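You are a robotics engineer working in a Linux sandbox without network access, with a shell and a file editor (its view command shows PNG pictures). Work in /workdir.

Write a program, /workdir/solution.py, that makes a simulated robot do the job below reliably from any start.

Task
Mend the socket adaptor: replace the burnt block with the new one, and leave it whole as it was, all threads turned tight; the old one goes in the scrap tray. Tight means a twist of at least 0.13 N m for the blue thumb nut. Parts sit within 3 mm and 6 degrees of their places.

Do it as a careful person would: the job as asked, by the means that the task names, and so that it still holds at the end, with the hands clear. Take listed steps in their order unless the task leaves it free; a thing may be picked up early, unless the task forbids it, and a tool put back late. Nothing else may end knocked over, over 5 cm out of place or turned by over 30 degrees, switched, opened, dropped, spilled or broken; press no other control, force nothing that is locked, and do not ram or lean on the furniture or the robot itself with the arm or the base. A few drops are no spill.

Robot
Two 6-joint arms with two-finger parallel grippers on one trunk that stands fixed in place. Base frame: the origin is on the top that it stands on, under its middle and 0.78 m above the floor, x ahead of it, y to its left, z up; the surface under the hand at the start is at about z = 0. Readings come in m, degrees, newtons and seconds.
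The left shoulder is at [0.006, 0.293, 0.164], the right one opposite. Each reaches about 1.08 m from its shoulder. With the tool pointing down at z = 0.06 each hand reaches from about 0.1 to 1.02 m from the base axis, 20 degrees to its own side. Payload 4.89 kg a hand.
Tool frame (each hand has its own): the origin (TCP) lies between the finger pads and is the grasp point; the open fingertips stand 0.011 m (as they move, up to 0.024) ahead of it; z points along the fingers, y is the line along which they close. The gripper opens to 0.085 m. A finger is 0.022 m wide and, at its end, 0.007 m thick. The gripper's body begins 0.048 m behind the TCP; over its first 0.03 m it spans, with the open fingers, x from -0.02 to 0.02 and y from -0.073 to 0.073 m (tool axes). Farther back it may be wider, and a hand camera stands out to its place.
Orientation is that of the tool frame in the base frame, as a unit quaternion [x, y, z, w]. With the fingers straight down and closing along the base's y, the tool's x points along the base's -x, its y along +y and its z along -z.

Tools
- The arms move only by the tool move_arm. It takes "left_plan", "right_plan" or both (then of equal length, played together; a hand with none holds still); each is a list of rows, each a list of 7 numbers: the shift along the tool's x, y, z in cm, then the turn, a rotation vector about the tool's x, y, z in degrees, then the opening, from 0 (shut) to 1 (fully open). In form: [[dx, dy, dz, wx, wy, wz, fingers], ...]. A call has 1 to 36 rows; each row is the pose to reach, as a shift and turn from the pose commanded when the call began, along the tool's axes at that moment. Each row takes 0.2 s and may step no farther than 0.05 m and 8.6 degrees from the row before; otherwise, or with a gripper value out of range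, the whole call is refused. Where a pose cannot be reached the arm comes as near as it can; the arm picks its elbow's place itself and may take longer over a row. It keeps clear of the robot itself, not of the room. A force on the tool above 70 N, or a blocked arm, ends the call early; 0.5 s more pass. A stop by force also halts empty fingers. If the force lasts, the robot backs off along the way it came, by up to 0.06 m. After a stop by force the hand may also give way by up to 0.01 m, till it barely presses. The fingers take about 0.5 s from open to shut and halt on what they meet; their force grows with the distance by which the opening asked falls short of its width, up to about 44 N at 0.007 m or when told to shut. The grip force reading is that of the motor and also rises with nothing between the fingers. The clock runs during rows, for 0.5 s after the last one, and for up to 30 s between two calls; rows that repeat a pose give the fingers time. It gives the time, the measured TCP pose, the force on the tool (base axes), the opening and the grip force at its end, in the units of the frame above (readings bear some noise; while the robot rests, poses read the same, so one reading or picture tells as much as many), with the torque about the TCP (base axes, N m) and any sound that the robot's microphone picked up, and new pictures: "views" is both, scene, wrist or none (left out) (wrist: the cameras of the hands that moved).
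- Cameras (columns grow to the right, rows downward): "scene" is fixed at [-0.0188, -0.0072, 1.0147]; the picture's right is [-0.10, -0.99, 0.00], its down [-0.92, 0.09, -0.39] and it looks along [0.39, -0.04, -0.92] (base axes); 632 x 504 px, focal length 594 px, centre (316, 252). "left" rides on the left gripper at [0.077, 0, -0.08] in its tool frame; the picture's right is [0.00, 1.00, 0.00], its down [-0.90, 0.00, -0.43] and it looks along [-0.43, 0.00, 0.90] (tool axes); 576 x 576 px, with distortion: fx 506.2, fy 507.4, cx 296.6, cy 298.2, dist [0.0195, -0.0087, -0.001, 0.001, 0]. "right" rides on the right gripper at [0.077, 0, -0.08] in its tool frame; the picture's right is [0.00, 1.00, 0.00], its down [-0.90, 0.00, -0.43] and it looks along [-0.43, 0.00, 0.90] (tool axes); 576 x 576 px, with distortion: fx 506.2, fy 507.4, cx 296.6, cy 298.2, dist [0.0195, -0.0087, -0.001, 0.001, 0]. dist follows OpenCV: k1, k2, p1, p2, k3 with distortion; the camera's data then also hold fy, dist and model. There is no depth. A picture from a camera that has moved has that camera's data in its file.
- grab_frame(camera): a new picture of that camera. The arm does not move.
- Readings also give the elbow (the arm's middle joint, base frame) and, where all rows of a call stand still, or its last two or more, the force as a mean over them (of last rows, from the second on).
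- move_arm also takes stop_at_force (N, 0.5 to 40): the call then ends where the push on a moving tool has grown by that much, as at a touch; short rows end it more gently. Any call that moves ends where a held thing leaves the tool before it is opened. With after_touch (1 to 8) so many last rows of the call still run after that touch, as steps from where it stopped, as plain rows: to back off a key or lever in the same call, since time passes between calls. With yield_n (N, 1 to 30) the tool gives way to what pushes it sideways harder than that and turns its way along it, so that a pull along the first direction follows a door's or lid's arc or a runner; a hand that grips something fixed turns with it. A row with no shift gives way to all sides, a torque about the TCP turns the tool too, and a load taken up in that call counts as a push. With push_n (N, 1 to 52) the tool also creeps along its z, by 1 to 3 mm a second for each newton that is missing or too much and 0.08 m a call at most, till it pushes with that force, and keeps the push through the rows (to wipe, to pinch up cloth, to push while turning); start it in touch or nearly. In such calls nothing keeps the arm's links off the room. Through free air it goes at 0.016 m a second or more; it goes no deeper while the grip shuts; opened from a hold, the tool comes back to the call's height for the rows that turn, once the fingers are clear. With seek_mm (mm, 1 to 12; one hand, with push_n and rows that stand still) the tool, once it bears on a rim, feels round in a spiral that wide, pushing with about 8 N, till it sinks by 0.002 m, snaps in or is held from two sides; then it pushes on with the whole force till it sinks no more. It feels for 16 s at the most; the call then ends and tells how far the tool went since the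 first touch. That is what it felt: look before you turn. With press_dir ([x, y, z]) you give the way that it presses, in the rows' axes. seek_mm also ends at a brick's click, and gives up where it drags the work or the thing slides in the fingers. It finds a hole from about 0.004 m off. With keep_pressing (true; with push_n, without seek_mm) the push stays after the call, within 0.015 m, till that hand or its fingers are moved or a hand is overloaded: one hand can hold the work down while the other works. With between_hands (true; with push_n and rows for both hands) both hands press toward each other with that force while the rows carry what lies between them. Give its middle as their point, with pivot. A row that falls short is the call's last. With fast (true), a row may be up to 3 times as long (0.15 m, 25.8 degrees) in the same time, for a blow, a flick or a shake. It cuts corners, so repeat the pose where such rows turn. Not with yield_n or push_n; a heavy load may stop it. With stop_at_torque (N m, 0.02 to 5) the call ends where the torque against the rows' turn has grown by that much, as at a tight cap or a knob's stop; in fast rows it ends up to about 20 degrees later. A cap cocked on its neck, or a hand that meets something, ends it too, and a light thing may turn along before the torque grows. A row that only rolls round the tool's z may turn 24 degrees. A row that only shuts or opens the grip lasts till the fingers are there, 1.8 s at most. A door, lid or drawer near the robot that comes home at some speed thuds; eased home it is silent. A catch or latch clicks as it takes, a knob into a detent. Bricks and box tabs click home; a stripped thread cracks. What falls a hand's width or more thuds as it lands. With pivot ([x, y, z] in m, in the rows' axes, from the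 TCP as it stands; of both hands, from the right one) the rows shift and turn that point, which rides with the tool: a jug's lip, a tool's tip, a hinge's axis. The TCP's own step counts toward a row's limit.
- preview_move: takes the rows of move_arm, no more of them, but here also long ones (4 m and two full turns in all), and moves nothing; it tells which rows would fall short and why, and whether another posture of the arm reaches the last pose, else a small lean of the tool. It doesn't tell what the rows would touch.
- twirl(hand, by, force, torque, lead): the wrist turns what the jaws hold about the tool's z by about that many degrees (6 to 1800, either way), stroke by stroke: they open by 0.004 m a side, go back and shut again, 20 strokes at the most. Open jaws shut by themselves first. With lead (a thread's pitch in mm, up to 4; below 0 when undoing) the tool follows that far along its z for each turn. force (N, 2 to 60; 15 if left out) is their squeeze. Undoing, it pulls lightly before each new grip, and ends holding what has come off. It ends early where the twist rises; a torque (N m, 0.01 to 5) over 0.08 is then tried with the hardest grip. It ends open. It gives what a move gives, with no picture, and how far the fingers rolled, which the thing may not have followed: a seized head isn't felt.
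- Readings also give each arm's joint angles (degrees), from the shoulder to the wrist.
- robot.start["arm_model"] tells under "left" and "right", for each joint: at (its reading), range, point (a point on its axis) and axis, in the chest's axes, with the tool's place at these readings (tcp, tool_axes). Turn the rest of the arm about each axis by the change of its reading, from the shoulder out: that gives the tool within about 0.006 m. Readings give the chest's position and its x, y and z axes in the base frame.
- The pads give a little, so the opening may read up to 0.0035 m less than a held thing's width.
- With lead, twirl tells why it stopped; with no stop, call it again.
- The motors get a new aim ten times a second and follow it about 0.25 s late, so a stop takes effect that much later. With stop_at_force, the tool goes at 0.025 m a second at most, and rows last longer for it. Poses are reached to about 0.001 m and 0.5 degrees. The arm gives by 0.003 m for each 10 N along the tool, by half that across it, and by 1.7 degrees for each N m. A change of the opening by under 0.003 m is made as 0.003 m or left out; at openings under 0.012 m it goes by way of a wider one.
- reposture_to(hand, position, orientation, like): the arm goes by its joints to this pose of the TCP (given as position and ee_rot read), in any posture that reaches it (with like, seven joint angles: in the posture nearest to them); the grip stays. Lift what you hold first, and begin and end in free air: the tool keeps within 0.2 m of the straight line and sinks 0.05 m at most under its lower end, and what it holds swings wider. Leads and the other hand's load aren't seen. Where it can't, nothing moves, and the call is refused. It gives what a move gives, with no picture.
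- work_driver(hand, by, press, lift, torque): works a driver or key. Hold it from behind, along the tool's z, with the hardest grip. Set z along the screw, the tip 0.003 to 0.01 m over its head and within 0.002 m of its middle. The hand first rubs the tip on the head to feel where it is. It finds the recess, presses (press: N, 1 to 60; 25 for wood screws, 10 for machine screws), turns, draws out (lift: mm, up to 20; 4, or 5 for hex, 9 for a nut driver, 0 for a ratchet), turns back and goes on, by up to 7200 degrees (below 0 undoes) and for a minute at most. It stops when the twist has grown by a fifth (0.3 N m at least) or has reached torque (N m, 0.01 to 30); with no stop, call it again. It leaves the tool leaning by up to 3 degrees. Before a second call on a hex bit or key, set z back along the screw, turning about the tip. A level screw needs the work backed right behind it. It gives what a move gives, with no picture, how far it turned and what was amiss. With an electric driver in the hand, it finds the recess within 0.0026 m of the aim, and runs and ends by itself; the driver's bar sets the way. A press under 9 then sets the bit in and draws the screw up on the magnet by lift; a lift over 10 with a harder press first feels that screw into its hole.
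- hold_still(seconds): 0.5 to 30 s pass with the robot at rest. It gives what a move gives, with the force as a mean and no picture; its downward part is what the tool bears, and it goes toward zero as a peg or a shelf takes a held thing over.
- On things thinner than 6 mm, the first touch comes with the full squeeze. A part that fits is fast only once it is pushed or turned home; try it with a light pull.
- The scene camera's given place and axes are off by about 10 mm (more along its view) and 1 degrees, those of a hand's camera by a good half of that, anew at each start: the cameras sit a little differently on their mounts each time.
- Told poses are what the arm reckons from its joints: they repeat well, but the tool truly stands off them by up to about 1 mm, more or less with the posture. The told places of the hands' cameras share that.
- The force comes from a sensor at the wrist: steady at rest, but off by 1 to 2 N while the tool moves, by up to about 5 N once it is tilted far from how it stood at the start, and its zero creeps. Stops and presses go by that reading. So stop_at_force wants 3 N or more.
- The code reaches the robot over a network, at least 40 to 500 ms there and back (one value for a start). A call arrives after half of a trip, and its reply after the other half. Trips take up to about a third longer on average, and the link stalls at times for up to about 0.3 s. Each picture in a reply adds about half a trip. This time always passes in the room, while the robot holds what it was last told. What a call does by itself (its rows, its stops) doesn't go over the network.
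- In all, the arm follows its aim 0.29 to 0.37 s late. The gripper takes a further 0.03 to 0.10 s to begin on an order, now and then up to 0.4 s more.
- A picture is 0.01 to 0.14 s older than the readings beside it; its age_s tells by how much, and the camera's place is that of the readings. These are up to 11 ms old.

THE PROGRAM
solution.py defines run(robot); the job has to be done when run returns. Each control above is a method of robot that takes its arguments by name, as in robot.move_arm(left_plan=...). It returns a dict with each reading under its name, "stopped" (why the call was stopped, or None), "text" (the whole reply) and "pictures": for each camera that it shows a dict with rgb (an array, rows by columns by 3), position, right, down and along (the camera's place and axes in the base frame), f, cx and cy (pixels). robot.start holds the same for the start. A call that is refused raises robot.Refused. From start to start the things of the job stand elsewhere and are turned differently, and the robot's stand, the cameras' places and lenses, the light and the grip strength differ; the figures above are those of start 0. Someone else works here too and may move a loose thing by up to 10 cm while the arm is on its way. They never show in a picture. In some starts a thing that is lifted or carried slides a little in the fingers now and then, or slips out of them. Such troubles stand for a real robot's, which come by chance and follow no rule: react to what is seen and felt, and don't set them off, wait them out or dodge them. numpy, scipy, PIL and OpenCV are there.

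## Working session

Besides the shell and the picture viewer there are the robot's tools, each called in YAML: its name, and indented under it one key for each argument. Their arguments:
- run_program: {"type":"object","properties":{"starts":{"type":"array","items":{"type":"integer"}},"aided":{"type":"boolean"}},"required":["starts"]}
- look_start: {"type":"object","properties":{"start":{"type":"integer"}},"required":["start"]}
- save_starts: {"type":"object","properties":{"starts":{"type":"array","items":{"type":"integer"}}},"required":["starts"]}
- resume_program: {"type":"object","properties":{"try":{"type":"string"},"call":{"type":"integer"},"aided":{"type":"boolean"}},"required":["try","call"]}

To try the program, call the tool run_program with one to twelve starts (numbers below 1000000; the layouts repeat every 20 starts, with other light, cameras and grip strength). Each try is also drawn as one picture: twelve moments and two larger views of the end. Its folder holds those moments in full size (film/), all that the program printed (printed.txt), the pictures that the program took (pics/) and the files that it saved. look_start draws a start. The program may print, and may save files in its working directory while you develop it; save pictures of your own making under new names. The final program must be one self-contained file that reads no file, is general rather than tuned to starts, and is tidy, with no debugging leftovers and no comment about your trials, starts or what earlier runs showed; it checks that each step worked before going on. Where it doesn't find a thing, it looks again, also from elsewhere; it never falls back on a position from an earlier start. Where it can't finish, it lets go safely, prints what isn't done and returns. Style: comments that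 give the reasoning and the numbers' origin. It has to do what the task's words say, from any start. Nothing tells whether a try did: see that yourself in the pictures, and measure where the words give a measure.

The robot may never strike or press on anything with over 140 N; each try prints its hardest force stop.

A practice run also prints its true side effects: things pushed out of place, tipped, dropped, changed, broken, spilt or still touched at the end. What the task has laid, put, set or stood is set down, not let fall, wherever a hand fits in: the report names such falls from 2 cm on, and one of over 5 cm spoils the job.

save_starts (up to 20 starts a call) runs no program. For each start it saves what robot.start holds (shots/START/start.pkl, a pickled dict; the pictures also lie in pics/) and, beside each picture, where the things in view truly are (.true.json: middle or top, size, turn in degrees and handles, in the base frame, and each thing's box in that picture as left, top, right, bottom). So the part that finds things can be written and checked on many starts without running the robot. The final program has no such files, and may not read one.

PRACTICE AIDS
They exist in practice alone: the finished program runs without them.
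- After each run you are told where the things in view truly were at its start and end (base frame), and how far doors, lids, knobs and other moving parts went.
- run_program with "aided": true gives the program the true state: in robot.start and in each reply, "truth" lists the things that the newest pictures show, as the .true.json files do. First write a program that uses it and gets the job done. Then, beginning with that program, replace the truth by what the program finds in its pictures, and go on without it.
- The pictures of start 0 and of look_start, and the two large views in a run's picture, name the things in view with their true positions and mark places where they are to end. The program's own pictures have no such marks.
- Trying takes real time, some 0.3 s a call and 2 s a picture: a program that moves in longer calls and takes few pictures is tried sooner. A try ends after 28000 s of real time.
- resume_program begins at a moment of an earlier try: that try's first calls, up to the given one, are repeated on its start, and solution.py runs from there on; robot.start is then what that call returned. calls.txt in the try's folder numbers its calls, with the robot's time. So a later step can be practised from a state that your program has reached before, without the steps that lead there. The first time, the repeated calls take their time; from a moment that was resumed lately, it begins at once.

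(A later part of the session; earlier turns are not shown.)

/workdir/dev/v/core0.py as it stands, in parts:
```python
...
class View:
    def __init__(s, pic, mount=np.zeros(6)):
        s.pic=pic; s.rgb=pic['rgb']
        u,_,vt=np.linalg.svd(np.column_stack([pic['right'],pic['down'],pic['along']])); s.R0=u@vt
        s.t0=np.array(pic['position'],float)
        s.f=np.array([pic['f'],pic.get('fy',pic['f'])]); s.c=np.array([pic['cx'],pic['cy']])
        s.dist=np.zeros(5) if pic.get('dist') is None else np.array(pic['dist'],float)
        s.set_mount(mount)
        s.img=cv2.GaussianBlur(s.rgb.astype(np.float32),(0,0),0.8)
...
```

View /tmp/r1.png

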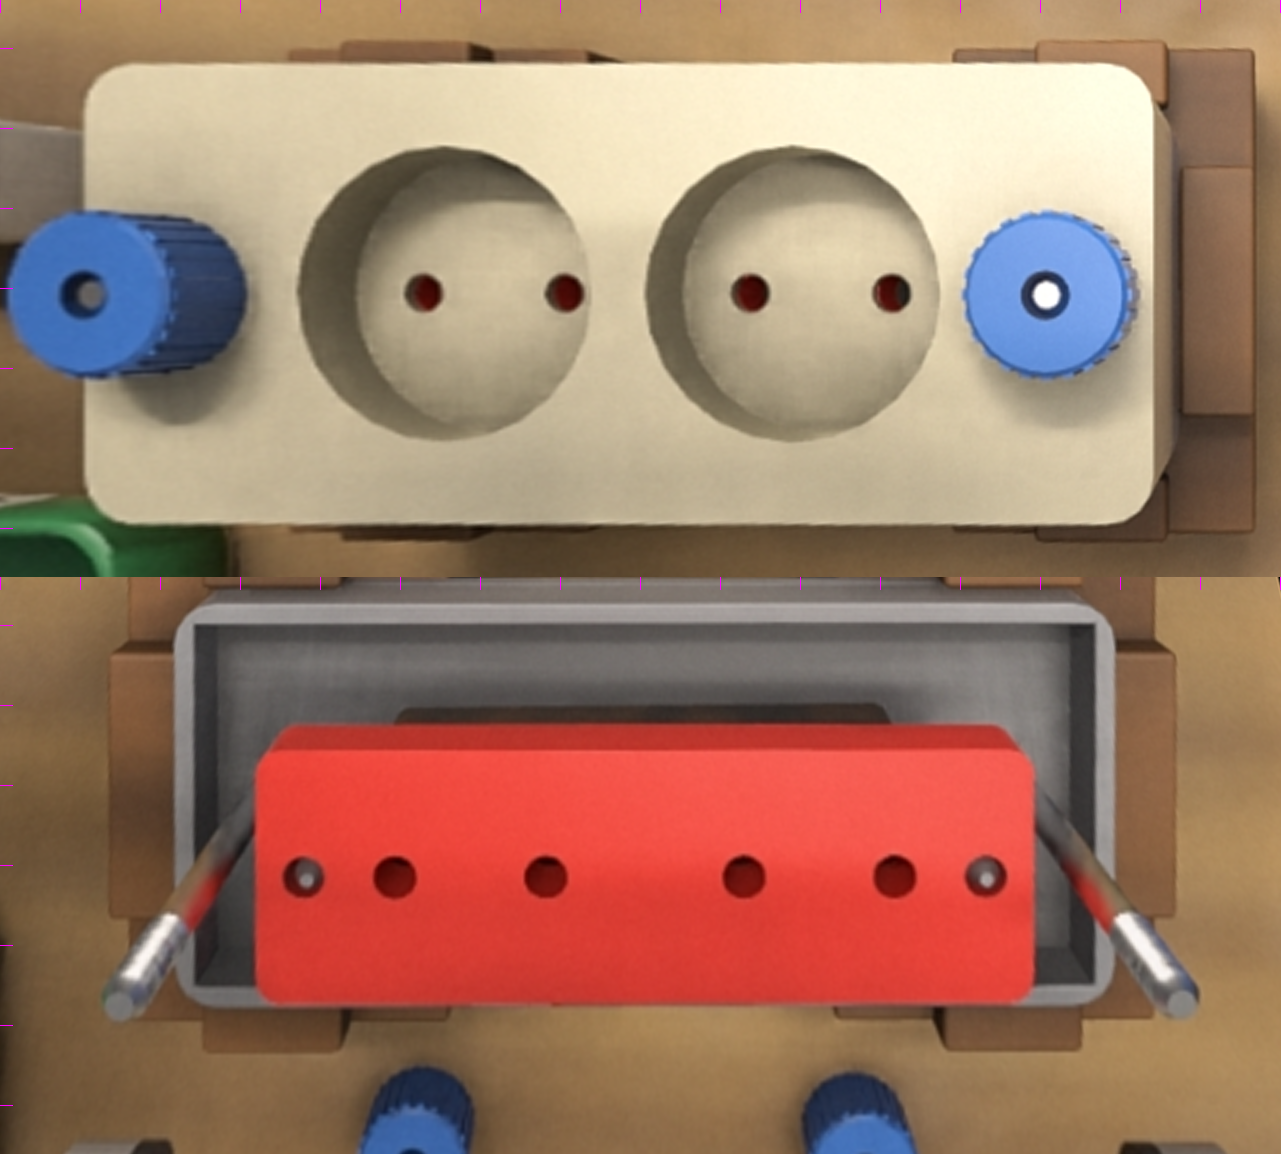

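View /tmp/r2.png

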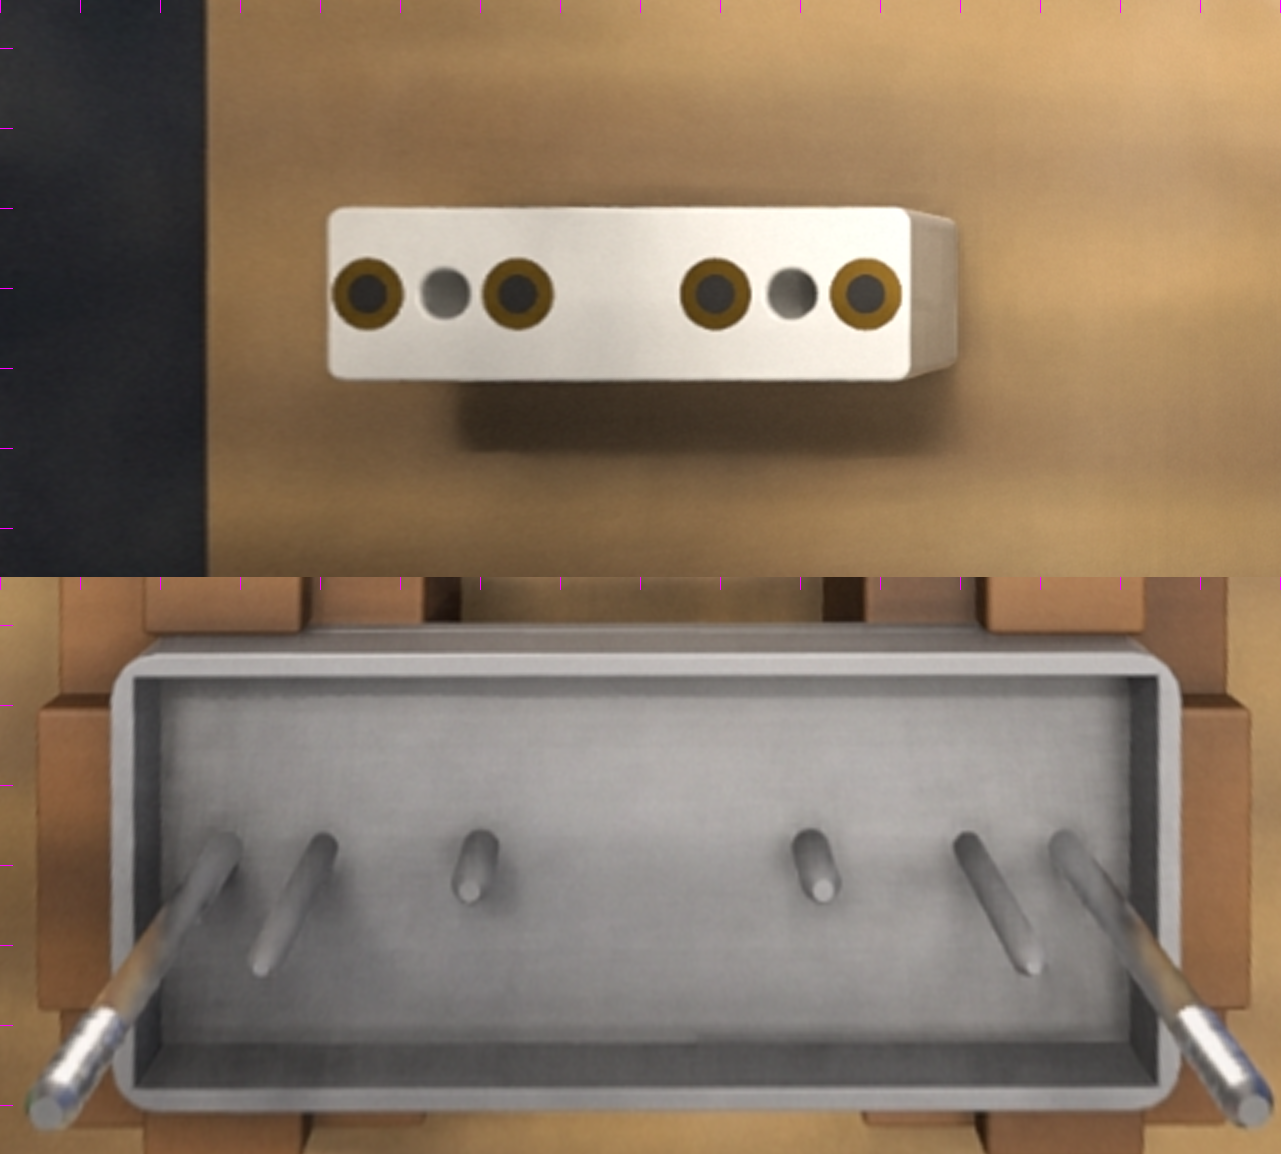

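```bash
cd /workdir; mkdir -p src; cat > src/a_head.py <<'EOF'
"""Mend the socket adaptor with the right arm.

The leaflet gives the order of the parts: base, block, red guard plate, cover, two thumb nuts.
"""
from collections import namedtuple

import cv2
import numpy as np
from scipy.optimize import least_squares
from scipy.spatial.transform import Rotation

MM = 0.001
UP = np.array([0.0, 0.0, 1.0])


class Trouble(Exception):
    """A step could not be done, even after trying again."""


# ---------------------------------------------------------------------------------------------
# Poses
# ---------------------------------------------------------------------------------------------

def turn(degrees, axis=UP):
    """Rotation matrix for a turn about an axis."""
    return Rotation.from_rotvec(np.radians(degrees) * np.asarray(axis, float)).as_matrix()


def wrap(degrees, period=360.0):
    """The angle brought into -period/2 .. period/2."""
    return (degrees + period / 2) % period - period / 2


class Pose:
    """A frame: its axes (the columns of R) and its origin t."""

    def __init__(self, R, t):
        self.R, self.t = np.asarray(R, float), np.asarray(t, float)

    def __matmul__(self, other):
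        return Pose(self.R @ other.R, self.at(other.t))

    def at(self, points):
        return np.asarray(points, float) @ self.R.T + self.t

    def inverse(self):
        return Pose(self.R.T, -self.t @ self.R)

    def shifted(self, by):
        return Pose(self.R, self.t + by)

    def nudged(self, step):
        """Shifted by step[:3] and turned by the rotation vector step[3:], in its own axes."""
        return self @ Pose(Rotation.from_rotvec(step[3:]).as_matrix(), step[:3])

    @property
    def yaw(self):
        return np.degrees(np.arctan2(-self.R[0, 1], self.R[1, 1]))

    @property
    def tilt(self):
        return np.degrees(np.arccos(min(1.0, abs(self.R[2, 2]))))


def flat(x, y, z, yaw=0.0):
    """The pose of something that lies level."""
    return Pose(turn(yaw), [x, y, z])


def down(point, yaw):
    """The tool pointing down; at yaw 0 the fingers close along y and the camera is at -x."""
    return Pose(turn(yaw) @ np.diag([-1.0, 1.0, -1.0]), point)

EOF
cat > src/b_parts.py <<'EOF'

# ---------------------------------------------------------------------------------------------
# The parts. Each is known by the edges of its top face; its frame lies in the middle of that
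# face, with x along its length. All sizes are the parts' own, in mm.
# ---------------------------------------------------------------------------------------------

def arc(x, y, radius, z=0.0, start=0.0, sweep=2 * np.pi, step=1.0):
    """Rows of (point, tangent) along an arc, one every step mm."""
    count = max(2, int(round(radius * sweep / step)))
    a = start + sweep * (np.arange(count) + 0.5) / count
    return np.column_stack([x + radius * np.cos(a), y + radius * np.sin(a), z + 0 * a,
                            -np.sin(a), np.cos(a), 0 * a])


def line(a, b, step=2.0):
    """Rows of (point, tangent) along a straight edge."""
    a, b = np.array(a, float), np.array(b, float)
    length = np.linalg.norm(b - a)
    count = max(1, int(round(length / step)))
    share = (np.arange(count)[:, None] + 0.5) / count
    return np.hstack([a + share * (b - a), np.tile((b - a) / length, (count, 1))])


def outline(length, width, corner, z=0.0):
    """Rows of (point, tangent) round a rectangle with rounded corners."""
    a, b = length / 2 - corner, width / 2 - corner
    rows = []
    for s in (1, -1):
        rows += [line((-a, s * width / 2, z), (a, s * width / 2, z)),
                 line((s * length / 2, -b, z), (s * length / 2, b, z))]
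    for k, (sx, sy) in enumerate(((1, 1), (-1, 1), (-1, -1), (1, -1))):
        rows.append(arc(sx * a, sy * b, corner, z, k * np.pi / 2, np.pi / 2, step=2.0))
    return np.vstack(rows)


def holes(places, radius, z=0.0, step=1.0):
    """Round edges on the part's middle line, in pairs about its centre."""
    return np.vstack([arc(s * x, 0, radius, z, step=step) for x in places for s in (1, -1)])


def ramp(value, low, high):
    return np.clip((value - low) / (high - low), 0.0, 1.0)


def excess(rgb, channel):
    """How far one colour stands out over the others; the 60 keeps dark grain from counting."""
    others = np.delete(rgb, channel, axis=-1)
    rival = others[..., 0] if channel == 2 else others.max(-1)
    return (rgb[..., channel] - rival) / (rgb.sum(-1) + 60.0)


# How much a pixel looks like each part, 0 to 1. The ramps run from the most that the wooden board
# or the dark table gives to the least that the part gives under glare.
def is_blue(rgb):
    return ramp(excess(rgb, 2), 0.08, 0.16)


def is_red(rgb):
    return ramp(excess(rgb, 0), 0.12, 0.22)


def is_green(rgb):
    return ramp(excess(rgb, 1), 0.01, 0.06)


def is_pale(rgb):
    return ramp(rgb.min(-1) / (rgb.max(-1) + 1.0), 0.55, 0.70) * ramp(rgb.max(-1), 60.0, 100.0)


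def is_charred(rgb):
    return ramp(-rgb.max(-1), -130.0, -95.0) * (1.0 - is_green(rgb)) * (1.0 - is_blue(rgb))


class Shape:
    """What a part looks like from above."""

    def __init__(self, name, size, colour, edges, round_=False, filled=True):
        rows = np.vstack(edges)
        self.name, self.colour, self.round, self.filled = name, colour, round_, filled
        self.length, self.width, self.height = np.array(size) * MM
        self.points, self.tangents = rows[:, :3] * MM, rows[:, 3:]

    def face(self, x, y):
        """Which of these points of the top plane belong to the face."""
        if self.round:
            return np.hypot(x, y) < self.width / 2
        return (abs(x) < self.length / 2) & (abs(y) < self.width / 2)


PINS = (12.5, 31.5)     # where the plugs' pins go through cover, plate and block
STUD = 56.0             # the two threaded studs, from the middle of the base
COVER_EDGES = [outline(135, 58, 6), holes([22], 18.5, step=2.0), holes(PINS, 2.5, z=-10)]
BLOCK_EDGES = [outline(74, 22, 2), holes([22], 3.2)]

SHUT = Shape('closed adaptor', (135, 58, 33), is_pale, COVER_EDGES)
COVER = Shape('cover', (135, 58, 33), is_pale, COVER_EDGES + [holes([STUD], 3.2)])
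PLATE = Shape('guard plate', (98, 32, 8), is_red, [outline(98, 32, 3), holes(PINS + (43,), 2.7)])
NEW = Shape('new block', (74, 22, 22), is_pale, BLOCK_EDGES + [holes(PINS, 4.5)])
BURNT = Shape('burnt block', (74, 22, 22), is_charred, BLOCK_EDGES)
NUT = Shape('thumb nut', (19, 19, 12), is_blue, [arc(0, 0, 9.3), arc(0, 0, 2.8, step=0.7)], round_=True)
BASE = Shape('base', (135, 58, 13), is_pale, [outline(135, 58, 6), outline(130, 53, 0.1)], filled=False)
TRAY = Shape('scrap tray', (130, 90, 28), is_green, [outline(130, 90, 10), outline(124, 84, 7)])

EOF
cat > src/c_vision.py <<'EOF'

# ---------------------------------------------------------------------------------------------
# Seeing
# ---------------------------------------------------------------------------------------------

Found = namedtuple('Found', 'pose score seen pairs')


class View:
    """One picture, with its camera's place corrected by the mount's measured offset."""

    def __init__(self, picture, mount=np.zeros(6), hidden=()):
        u, _, v = np.linalg.svd(np.column_stack([picture['right'], picture['down'], picture['along']]))
        self.told = Pose(u @ v, picture['position'])
        self.camera = self.told.nudged(mount)
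        self.focal = np.array([picture['f'], picture.get('fy') or picture['f']])
        self.centre = np.array([picture['cx'], picture['cy']])
        self.dist = np.zeros(5) if picture.get('dist') is None else np.array(picture['dist'], float)
        self.rgb = cv2.GaussianBlur(picture['rgb'].astype(np.float32), (0, 0), 0.8)   # against grain
        self.clear = np.zeros(self.rgb.shape[:2], np.uint8)
        self.clear[3:-3, 3:-3] = 1
        for corners in hidden:
            hull = cv2.convexHull(np.round(self.project(corners)).astype(np.int32))
            cv2.fillConvexPoly(self.clear, hull, 0)

    def project(self, points, camera=None):
        """Pixels of points in the base frame (OpenCV's lens model)."""
        q = (camera or self.camera).inverse().at(points)
        depth = np.maximum(q[..., 2], MM)
        x, y = q[..., 0] / depth, q[..., 1] / depth
        k1, k2, p1, p2, k3 = self.dist
        r2 = np.minimum(x * x + y * y, 1.5)     # the polynomial folds back far outside the picture
        k = 1 + r2 * (k1 + r2 * (k2 + r2 * k3))
        return np.stack([x * k + 2 * p1 * x * y + p2 * (r2 + 2 * x * x),
                         y * k + p1 * (r2 + 2 * y * y) + 2 * p2 * x * y], -1) * self.focal + self.centre

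    def sample(self, pixels):
        """Colours at a 2-d array of pixels, and whether each of them is in clear view."""
        u, v = np.clip(pixels, -9, 9999).astype(np.float32).transpose(2, 0, 1)
        return (cv2.remap(self.rgb, u, v, cv2.INTER_LINEAR, borderMode=cv2.BORDER_REPLICATE),
                cv2.remap(self.clear, u, v, cv2.INTER_NEAREST) > 0)

    def edges(self, points, tangents, reach):
        """For points of a model's edges: the picture's edge within reach pixels across each.

        Gives the pixel, the edge's normal, the offset along it, a weight and the visibility.
        """
        pixel = self.project(points)
        along = self.project(points + 0.1 * MM * tangents) - pixel
        along /= np.linalg.norm(along, axis=1, keepdims=True) + 1e-9
        normal = along[:, ::-1] * [1, -1]
        steps = np.arange(-reach - 1.5, reach + 1.6, 0.5)
        across = pixel[:, None] + steps[:, None] * normal[:, None]
        before, _ = self.sample(across - along[:, None])
        middle, clear = self.sample(across)
        after, _ = self.sample(across + along[:, None])
        profile = (before + middle + after) / 3
        slope = np.linalg.norm(profile[:, 2:] - profile[:, :-2], axis=2)
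        skew = np.linalg.norm(after - before, axis=2)[:, 1:-1] / 2
        steps = steps[1:-1]
        # Only a ridge of the slope that runs the model's way counts; the nearer one is preferred.
        inner = slope[:, 1:-1]
        ridge = (inner >= slope[:, :-2]) & (inner > slope[:, 2:]) & (skew[:, 1:-1] < 0.7 * inner)
        merit = ridge * np.sqrt(inner) * np.exp(-0.5 * (steps[1:-1] / reach) ** 2)
        rows, best = np.arange(len(pixel)), merit.argmax(1)
        a, b, c = (slope[rows, best + k] for k in range(3))
        offset = steps[best + 1] + 0.25 * np.clip((a - c) / np.minimum(a - 2 * b + c, -1e-6), -1, 1)
        visible = clear[:, clear.shape[1] // 2]
        # Grain alone gives slopes of up to about 3 grey levels a pixel.
        return pixel, normal, offset, visible * ridge[rows, best] * ramp(b, 2.5, 7.0), visible


def fit(views, shape, pose, spread, reaches=(4, 3, 2, 2)):
    """Move a shape until its edges lie on those of the pictures.

    spread: how far (m, rad; in the shape's axes) the pose may be off; 0 holds that freedom fixed.
    The score is the share of its visible edge points that end within a pixel of an edge.
    """
    spread, total = np.asarray(spread, float), np.zeros(6)
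    for reach in reaches:
        now, jacobian, offsets, weights, pairs, visible = pose.nudged(total), [], [], [], [], []
        for view in views:
            pixel, normal, offset, weight, seen = view.edges(now.at(shape.points), shape.tangents @ now.R.T, reach)
            moved = [view.project(now.nudged(1e-4 * axis).at(shape.points)) - pixel for axis in np.eye(6)]
            jacobian.append(np.einsum('kni,ni->nk', np.array(moved), normal) / 1e-4 * spread)
            offsets.append(offset), weights.append(weight), visible.append(seen)
            pairs.append((pixel + offset[:, None] * normal, normal))
        jacobian, offsets, weights = np.vstack(jacobian), np.hstack(offsets), np.hstack(weights)
        used, step = total / np.where(spread > 0, spread, 1), np.zeros(6)
        for scale in (reach, reach / 2, reach / 3, reach / 3):      # false edges are let go by degrees
            w = weights / (1 + ((offsets - jacobian @ step) / scale) ** 2) ** 2
            step = np.linalg.solve((jacobian.T * w) @ jacobian + np.eye(6), (jacobian.T * w) @ offsets - used)
        total = total + step * spread
    good = weights * (abs(offsets - jacobian @ step) < 1.0)
    visible = np.hstack(visible)
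    pairs = [pair + (share,) for pair, share in zip(pairs, np.split(good, len(views)))]
    return Found(pose.nudged(total), good.sum() / max(1, visible.sum()), visible.mean(), pairs)


def candidates(view, shape, plane, radius, sweep=90.0, cell=MM, count=4):
    """Likely poses of a shape's top face in a plane, within radius and sweep degrees of its frame.

    The picture is laid flat on that plane, so the face appears at its true size, and is compared
    with the shape by the direction of its edges and by its colour.
    """
    half = int(np.hypot(shape.length, shape.width) / 2 / cell) + 5
    reach = int(radius / cell) + 1
    x, y = np.meshgrid(*2 * [np.arange(-half - reach, half + reach + 1) * cell])
    rgb, clear = view.sample(view.project(plane.at(np.stack([x, y, 0 * x], -1))))
    gx, gy = (cv2.Sobel(rgb, cv2.CV_32F, *order) / 8 for order in ((1, 0), (0, 1)))
    xx, yy, xy = (gx * gx).sum(2), (gy * gy).sum(2), (gx * gy).sum(2)
    strength = xx + yy + 6.0 ** 2       # edges of under 6 grey levels a cell fade out
    picture = np.dstack([(yy - xx) / strength, -2 * xy / strength, shape.colour(rgb)]) * clear[..., None]
    picture = picture.astype(np.float32)

    # The turn between two templates moves the face's ends by 2.5 cells.
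    turns = [0.0] if shape.round else np.linspace(-sweep, sweep, int(np.radians(2 * sweep) * half / 2.5) + 2)
    x, y = np.meshgrid(*2 * [np.arange(-half, half + 1) * cell])
    on_top = shape.points[:, 2] == 0
    best = np.full((2 * reach + 1,) * 2, -9.0, np.float32)
    best_turn = np.zeros_like(best)
    for angle in turns:
        R = turn(angle)
        column, row = np.round(shape.points[on_top] @ R.T / cell + half).astype(int).T[:2]
        tx, ty = (shape.tangents[on_top] @ R.T).T[:2]
        template = np.zeros(x.shape + (3,), np.float32)
        np.add.at(template, (row, column), np.column_stack([tx * tx - ty * ty, 2 * tx * ty, 0 * tx]) / len(tx))
        if shape.filled:
            inside = shape.face(R[0, 0] * x + R[1, 0] * y, R[0, 1] * x + R[1, 1] * y).astype(np.uint8)
            around = cv2.dilate(inside, np.ones((9, 9), np.uint8)) - inside
            template[..., 2] = 0.5 * inside / inside.sum() - 0.2 * around / around.sum()
        match = cv2.matchTemplate(picture, cv2.GaussianBlur(template, (0, 0), 0.6), cv2.TM_CCORR)
        best_turn[match > best] = angle
        best = np.maximum(best, match)
    poses = []
    while len(poses) < count and best.max() > 0.2:
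        row, column = np.unravel_index(best.argmax(), best.shape)
        poses.append(plane @ flat((column - reach) * cell, (row - reach) * cell, 0, best_turn[row, column]))
        cv2.circle(best, (int(column), int(row)), max(3, int(0.4 * shape.width / cell)), -9.0, -1)
    return poses


def coloured(view, shape, pose):
    """How much of the visible face has the shape's colour."""
    x, y = np.meshgrid(np.linspace(-0.45, 0.45, 21) * shape.length, np.linspace(-0.45, 0.45, 11) * shape.width)
    rgb, clear = view.sample(view.project(pose.at(np.stack([x, y, 0 * x], -1))))
    clear &= shape.face(x, y)
    return float(shape.colour(rgb)[clear].mean()) if clear.any() else 0.0

EOF
cat > dev/v/t1.py <<'EOF'
import pickle,sys,time,glob
for f in ('a_head','b_parts','c_vision'): exec(open(f'/workdir/src/{f}.py').read())
np.set_printoptions(precision=4,suppress=True,linewidth=200)
def load(n): return pickle.load(open('/workdir/runs/'+n+'.pkl','rb'))
def draw(view,shape,pose,im=None,col=(255,0,255)):
    im=np.clip(view.rgb,0,255).astype(np.uint8).copy() if im is None else im
    for p in view.project(pose.at(shape.points)):
        if abs(p).max()<3000: cv2.circle(im,(int(round(p[0]*16)),int(round(p[1]*16))),10,col,-1,cv2.LINE_AA,4)
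    return im
ANY=[.01,.01,.01,.03,.03,.1]
EOF
cat > /tmp/t.py <<'EOF'
exec(open('dev/v/t1.py').read())
V=[];F=[]
for n in ['002_start1/a%d'%i for i in (0,1,2,3,4,8,9,10)]:
    d=load(n); v=View(d['pic']); t=time.time()
    cs=candidates(v,SHUT,flat(.335,.04,.096,90),0.03)
    fs=[fit([v],SHUT,c,ANY) for c in cs]
    f=max(fs,key=lambda f:f.score)
    print(n,d['p'],len(cs),[round(x.score,2) for x in fs],f.pose.t,round(f.pose.yaw,2),round(f.pose.tilt,2),round(f.seen,2),round(coloured(v,SHUT,f.pose),2),round(time.time()-t,2))
    if f.score>0.6: V.append(v);F.append(f)
def res(x):
    pose=flat(x[6],x[7],0.096,x[8]); out=[]
    for v,f in zip(V,F):
        px,n,w=f.pairs[0]
        pts=SHUT.points*([1,1,1] if abs(wrap(f.pose.yaw-x[8]))<90 else [-1,-1,1])
        out.append(((v.project(pose.at(pts),v.told.nudged(x[:6]))-px)*n).sum(1)*w)
    return np.hstack(out+[x[:6]/[.006,.006,.006,.01,.01,.01]])
r=least_squares(res,[0,0,0,0,0,0,.335,.04,90],loss='soft_l1',x_scale=[.001]*3+[.005]*3+[.001,.001,.5])
print(r.x, np.sqrt((r.fun**2).mean())); mount=r.x[:6]; np.save('dev/v/mount1.npy',mount)
for v,f in zip(V,F):
    v.camera=v.told.nudged(mount)
    g=fit([v],SHUT,flat(.335,.04,.096,90),ANY); h=fit([v],SHUT,flat(.335,.04,.096,90),[.01,.01,0,0,0,.1])
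    print(g.pose.t,round(g.pose.yaw,2),round(g.pose.tilt,2),round(g.score,2),'|',h.pose.t,round(h.pose.yaw,2),round(h.score,2))
EOF
python3 /tmp/t.py
```

```text
002_start1/a0 [ 0.3296 -0.0495  0.3007] 4 [np.float64(0.98), np.float64(0.39), np.float64(0.39), np.float64(0.26)] [0.3378 0.0403 0.0949] 89.98 0.18 0.96 0.91 0.49
002_start1/a1 [0.3351 0.0402 0.1695] 4 [np.float64(0.95), np.float64(0.34), np.float64(0.33), np.float64(0.1)] [0.3382 0.0407 0.0947] 90.03 0.19 1.0 0.89 0.48
002_start1/a2 [0.3351 0.0401 0.1699] 4 [np.float64(0.96), np.float64(0.31), np.float64(0.31), np.float64(0.19)] [0.3346 0.0434 0.0949] 89.99 0.34 1.0 0.86 0.47
002_start1/a3 [0.3351 0.0401 0.1698] 4 [np.float64(0.96), np.float64(0.34), np.float64(0.37), np.float64(0.19)] [0.3357 0.0366 0.0948] 90.0 0.32 1.0 0.89 0.48Traceback (most recent call last):
  File "/tmp/t.py", line 7, in <module>
    f=max(fs,key=lambda f:f.score)
ValueError: max() iterable argument is empty
```

```bash
cd /workdir; sed -i 's/(0,1,2,3,4,8,9,10)/(0,1,2,3,8,9,10)/; s/    f=max(fs,key/    if not fs: continue\n    f=max(fs,key/' /tmp/t.py; python3 /tmp/t.py
```

```text
002_start1/a0 [ 0.3296 -0.0495  0.3007] 4 [np.float64(0.98), np.float64(0.39), np.float64(0.39), np.float64(0.26)] [0.3378 0.0403 0.0949] 89.98 0.18 0.96 0.91 0.54
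002_start1/a1 [0.3351 0.0402 0.1695] 4 [np.float64(0.95), np.float64(0.34), np.float64(0.33), np.float64(0.1)] [0.3382 0.0407 0.0947] 90.03 0.19 1.0 0.89 0.51
002_start1/a2 [0.3351 0.0401 0.1699] 4 [np.float64(0.96), np.float64(0.31), np.float64(0.31), np.float64(0.19)] [0.3346 0.0434 0.0949] 89.99 0.34 1.0 0.86 0.52
002_start1/a3 [0.3351 0.0401 0.1698] 4 [np.float64(0.96), np.float64(0.34), np.float64(0.37), np.float64(0.19)] [0.3357 0.0366 0.0948] 90.0 0.32 1.0 0.89 0.49
002_start1/a8 [ 0.3145 -0.1455  0.2499] 4 [np.float64(0.89), np.float64(0.45), np.float64(0.48), np.float64(0.24)] [0.3345 0.0418 0.0947] 89.99 0.46 0.91 0.87 0.48
[-0.0007 -0.0032 -0.0027 -0.0046  0.001   0.0002  0.3351  0.04   90.0213] 0.34767451018115814
[0.335  0.0399 0.0964] 89.99 0.18 0.98 | [0.3351 0.04   0.096 ] 90.01 0.98
[0.3348 0.0401 0.0961] 90.05 0.08 0.95 | [0.3349 0.0401 0.096 ] 90.06 0.95
[0.3352 0.0401 0.0962] 90.01 0.12 0.96 | [0.3352 0.0402 0.096 ] 90.0 0.96
[0.3351 0.0399 0.0962] 90.01 0.06 0.96 | [0.3351 0.0399 0.096 ] 90.01 0.96
[0.335  0.0388 0.0969] 90.0 0.19 0.89 | [0.335  0.0398 0.096 ] 90.0 0.89
```

```bash
cd /workdir; cat > src/d_hand.py <<'EOF'

# ---------------------------------------------------------------------------------------------
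# The gripper's outline, for the pictures and for keeping clear of things
# ---------------------------------------------------------------------------------------------

FULL = 85 * MM      # the widest opening


def tip(opening):
    """How far the fingertips stand ahead of the TCP; they swing forward as they close."""
    return np.interp(opening, np.array([19, 32, 58, 76, 85]) * MM, np.array([23.7, 23, 18.6, 13.5, 11]) * MM)


def fingers(opening):
    """Boxes (two opposite corners, tool frame) round pad, finger and knuckle on either side."""
    a, end = opening / 2 / MM, tip(opening) / MM
    return [np.array([[-x, s * (a + inner), end - low], [x, s * (a + outer), end - high]]) * MM
            for s in (1, -1)
            for x, inner, outer, low, high in ((11, 0, 7.5, 0, 38), (11, 6, 16, 10, 45), (20, 2, 33, 42, 70))]


def corners(box):
    return np.array([[box[i, 0], box[j, 1], box[k, 2]] for i in (0, 1) for j in (0, 1) for k in (0, 1)])

EOF
sed -i "s/'c_vision')/'c_vision','d_hand')/" dev/v/t1.py
cat >> dev/v/t1.py <<'EOF'
def view_of(d,mount):
    T=Pose(Rotation.from_quat(d['q']).as_matrix(),d['p'])
    return View(d['pic'],mount,[T.at(corners(b)) for b in fingers(d['width'])]),T
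EOF
cat > /tmp/t.py <<'EOF'
exec(open('dev/v/t1.py').read())
mount=np.load('dev/v/mount1.npy')
ims=[]
for n in ['002_start1/a1','006_start1/n1','006_start1/n4','006_start1/n11','007_start1/m2','007_start1/m7']:
    v,T=view_of(load(n),mount)
    im=np.clip(v.rgb*1.6,0,255).astype(np.uint8)
    cs,_=cv2.findContours(v.clear,cv2.RETR_LIST,cv2.CHAIN_APPROX_NONE); cv2.drawContours(im,cs,-1,(0,255,0),1)
    ims.append(im)
cv2.imwrite('/tmp/o.png',np.vstack([np.hstack(ims[:3]),np.hstack(ims[3:])])[...,::-1])
EOF
python3 /tmp/t.py
```

```text
(no output)
```

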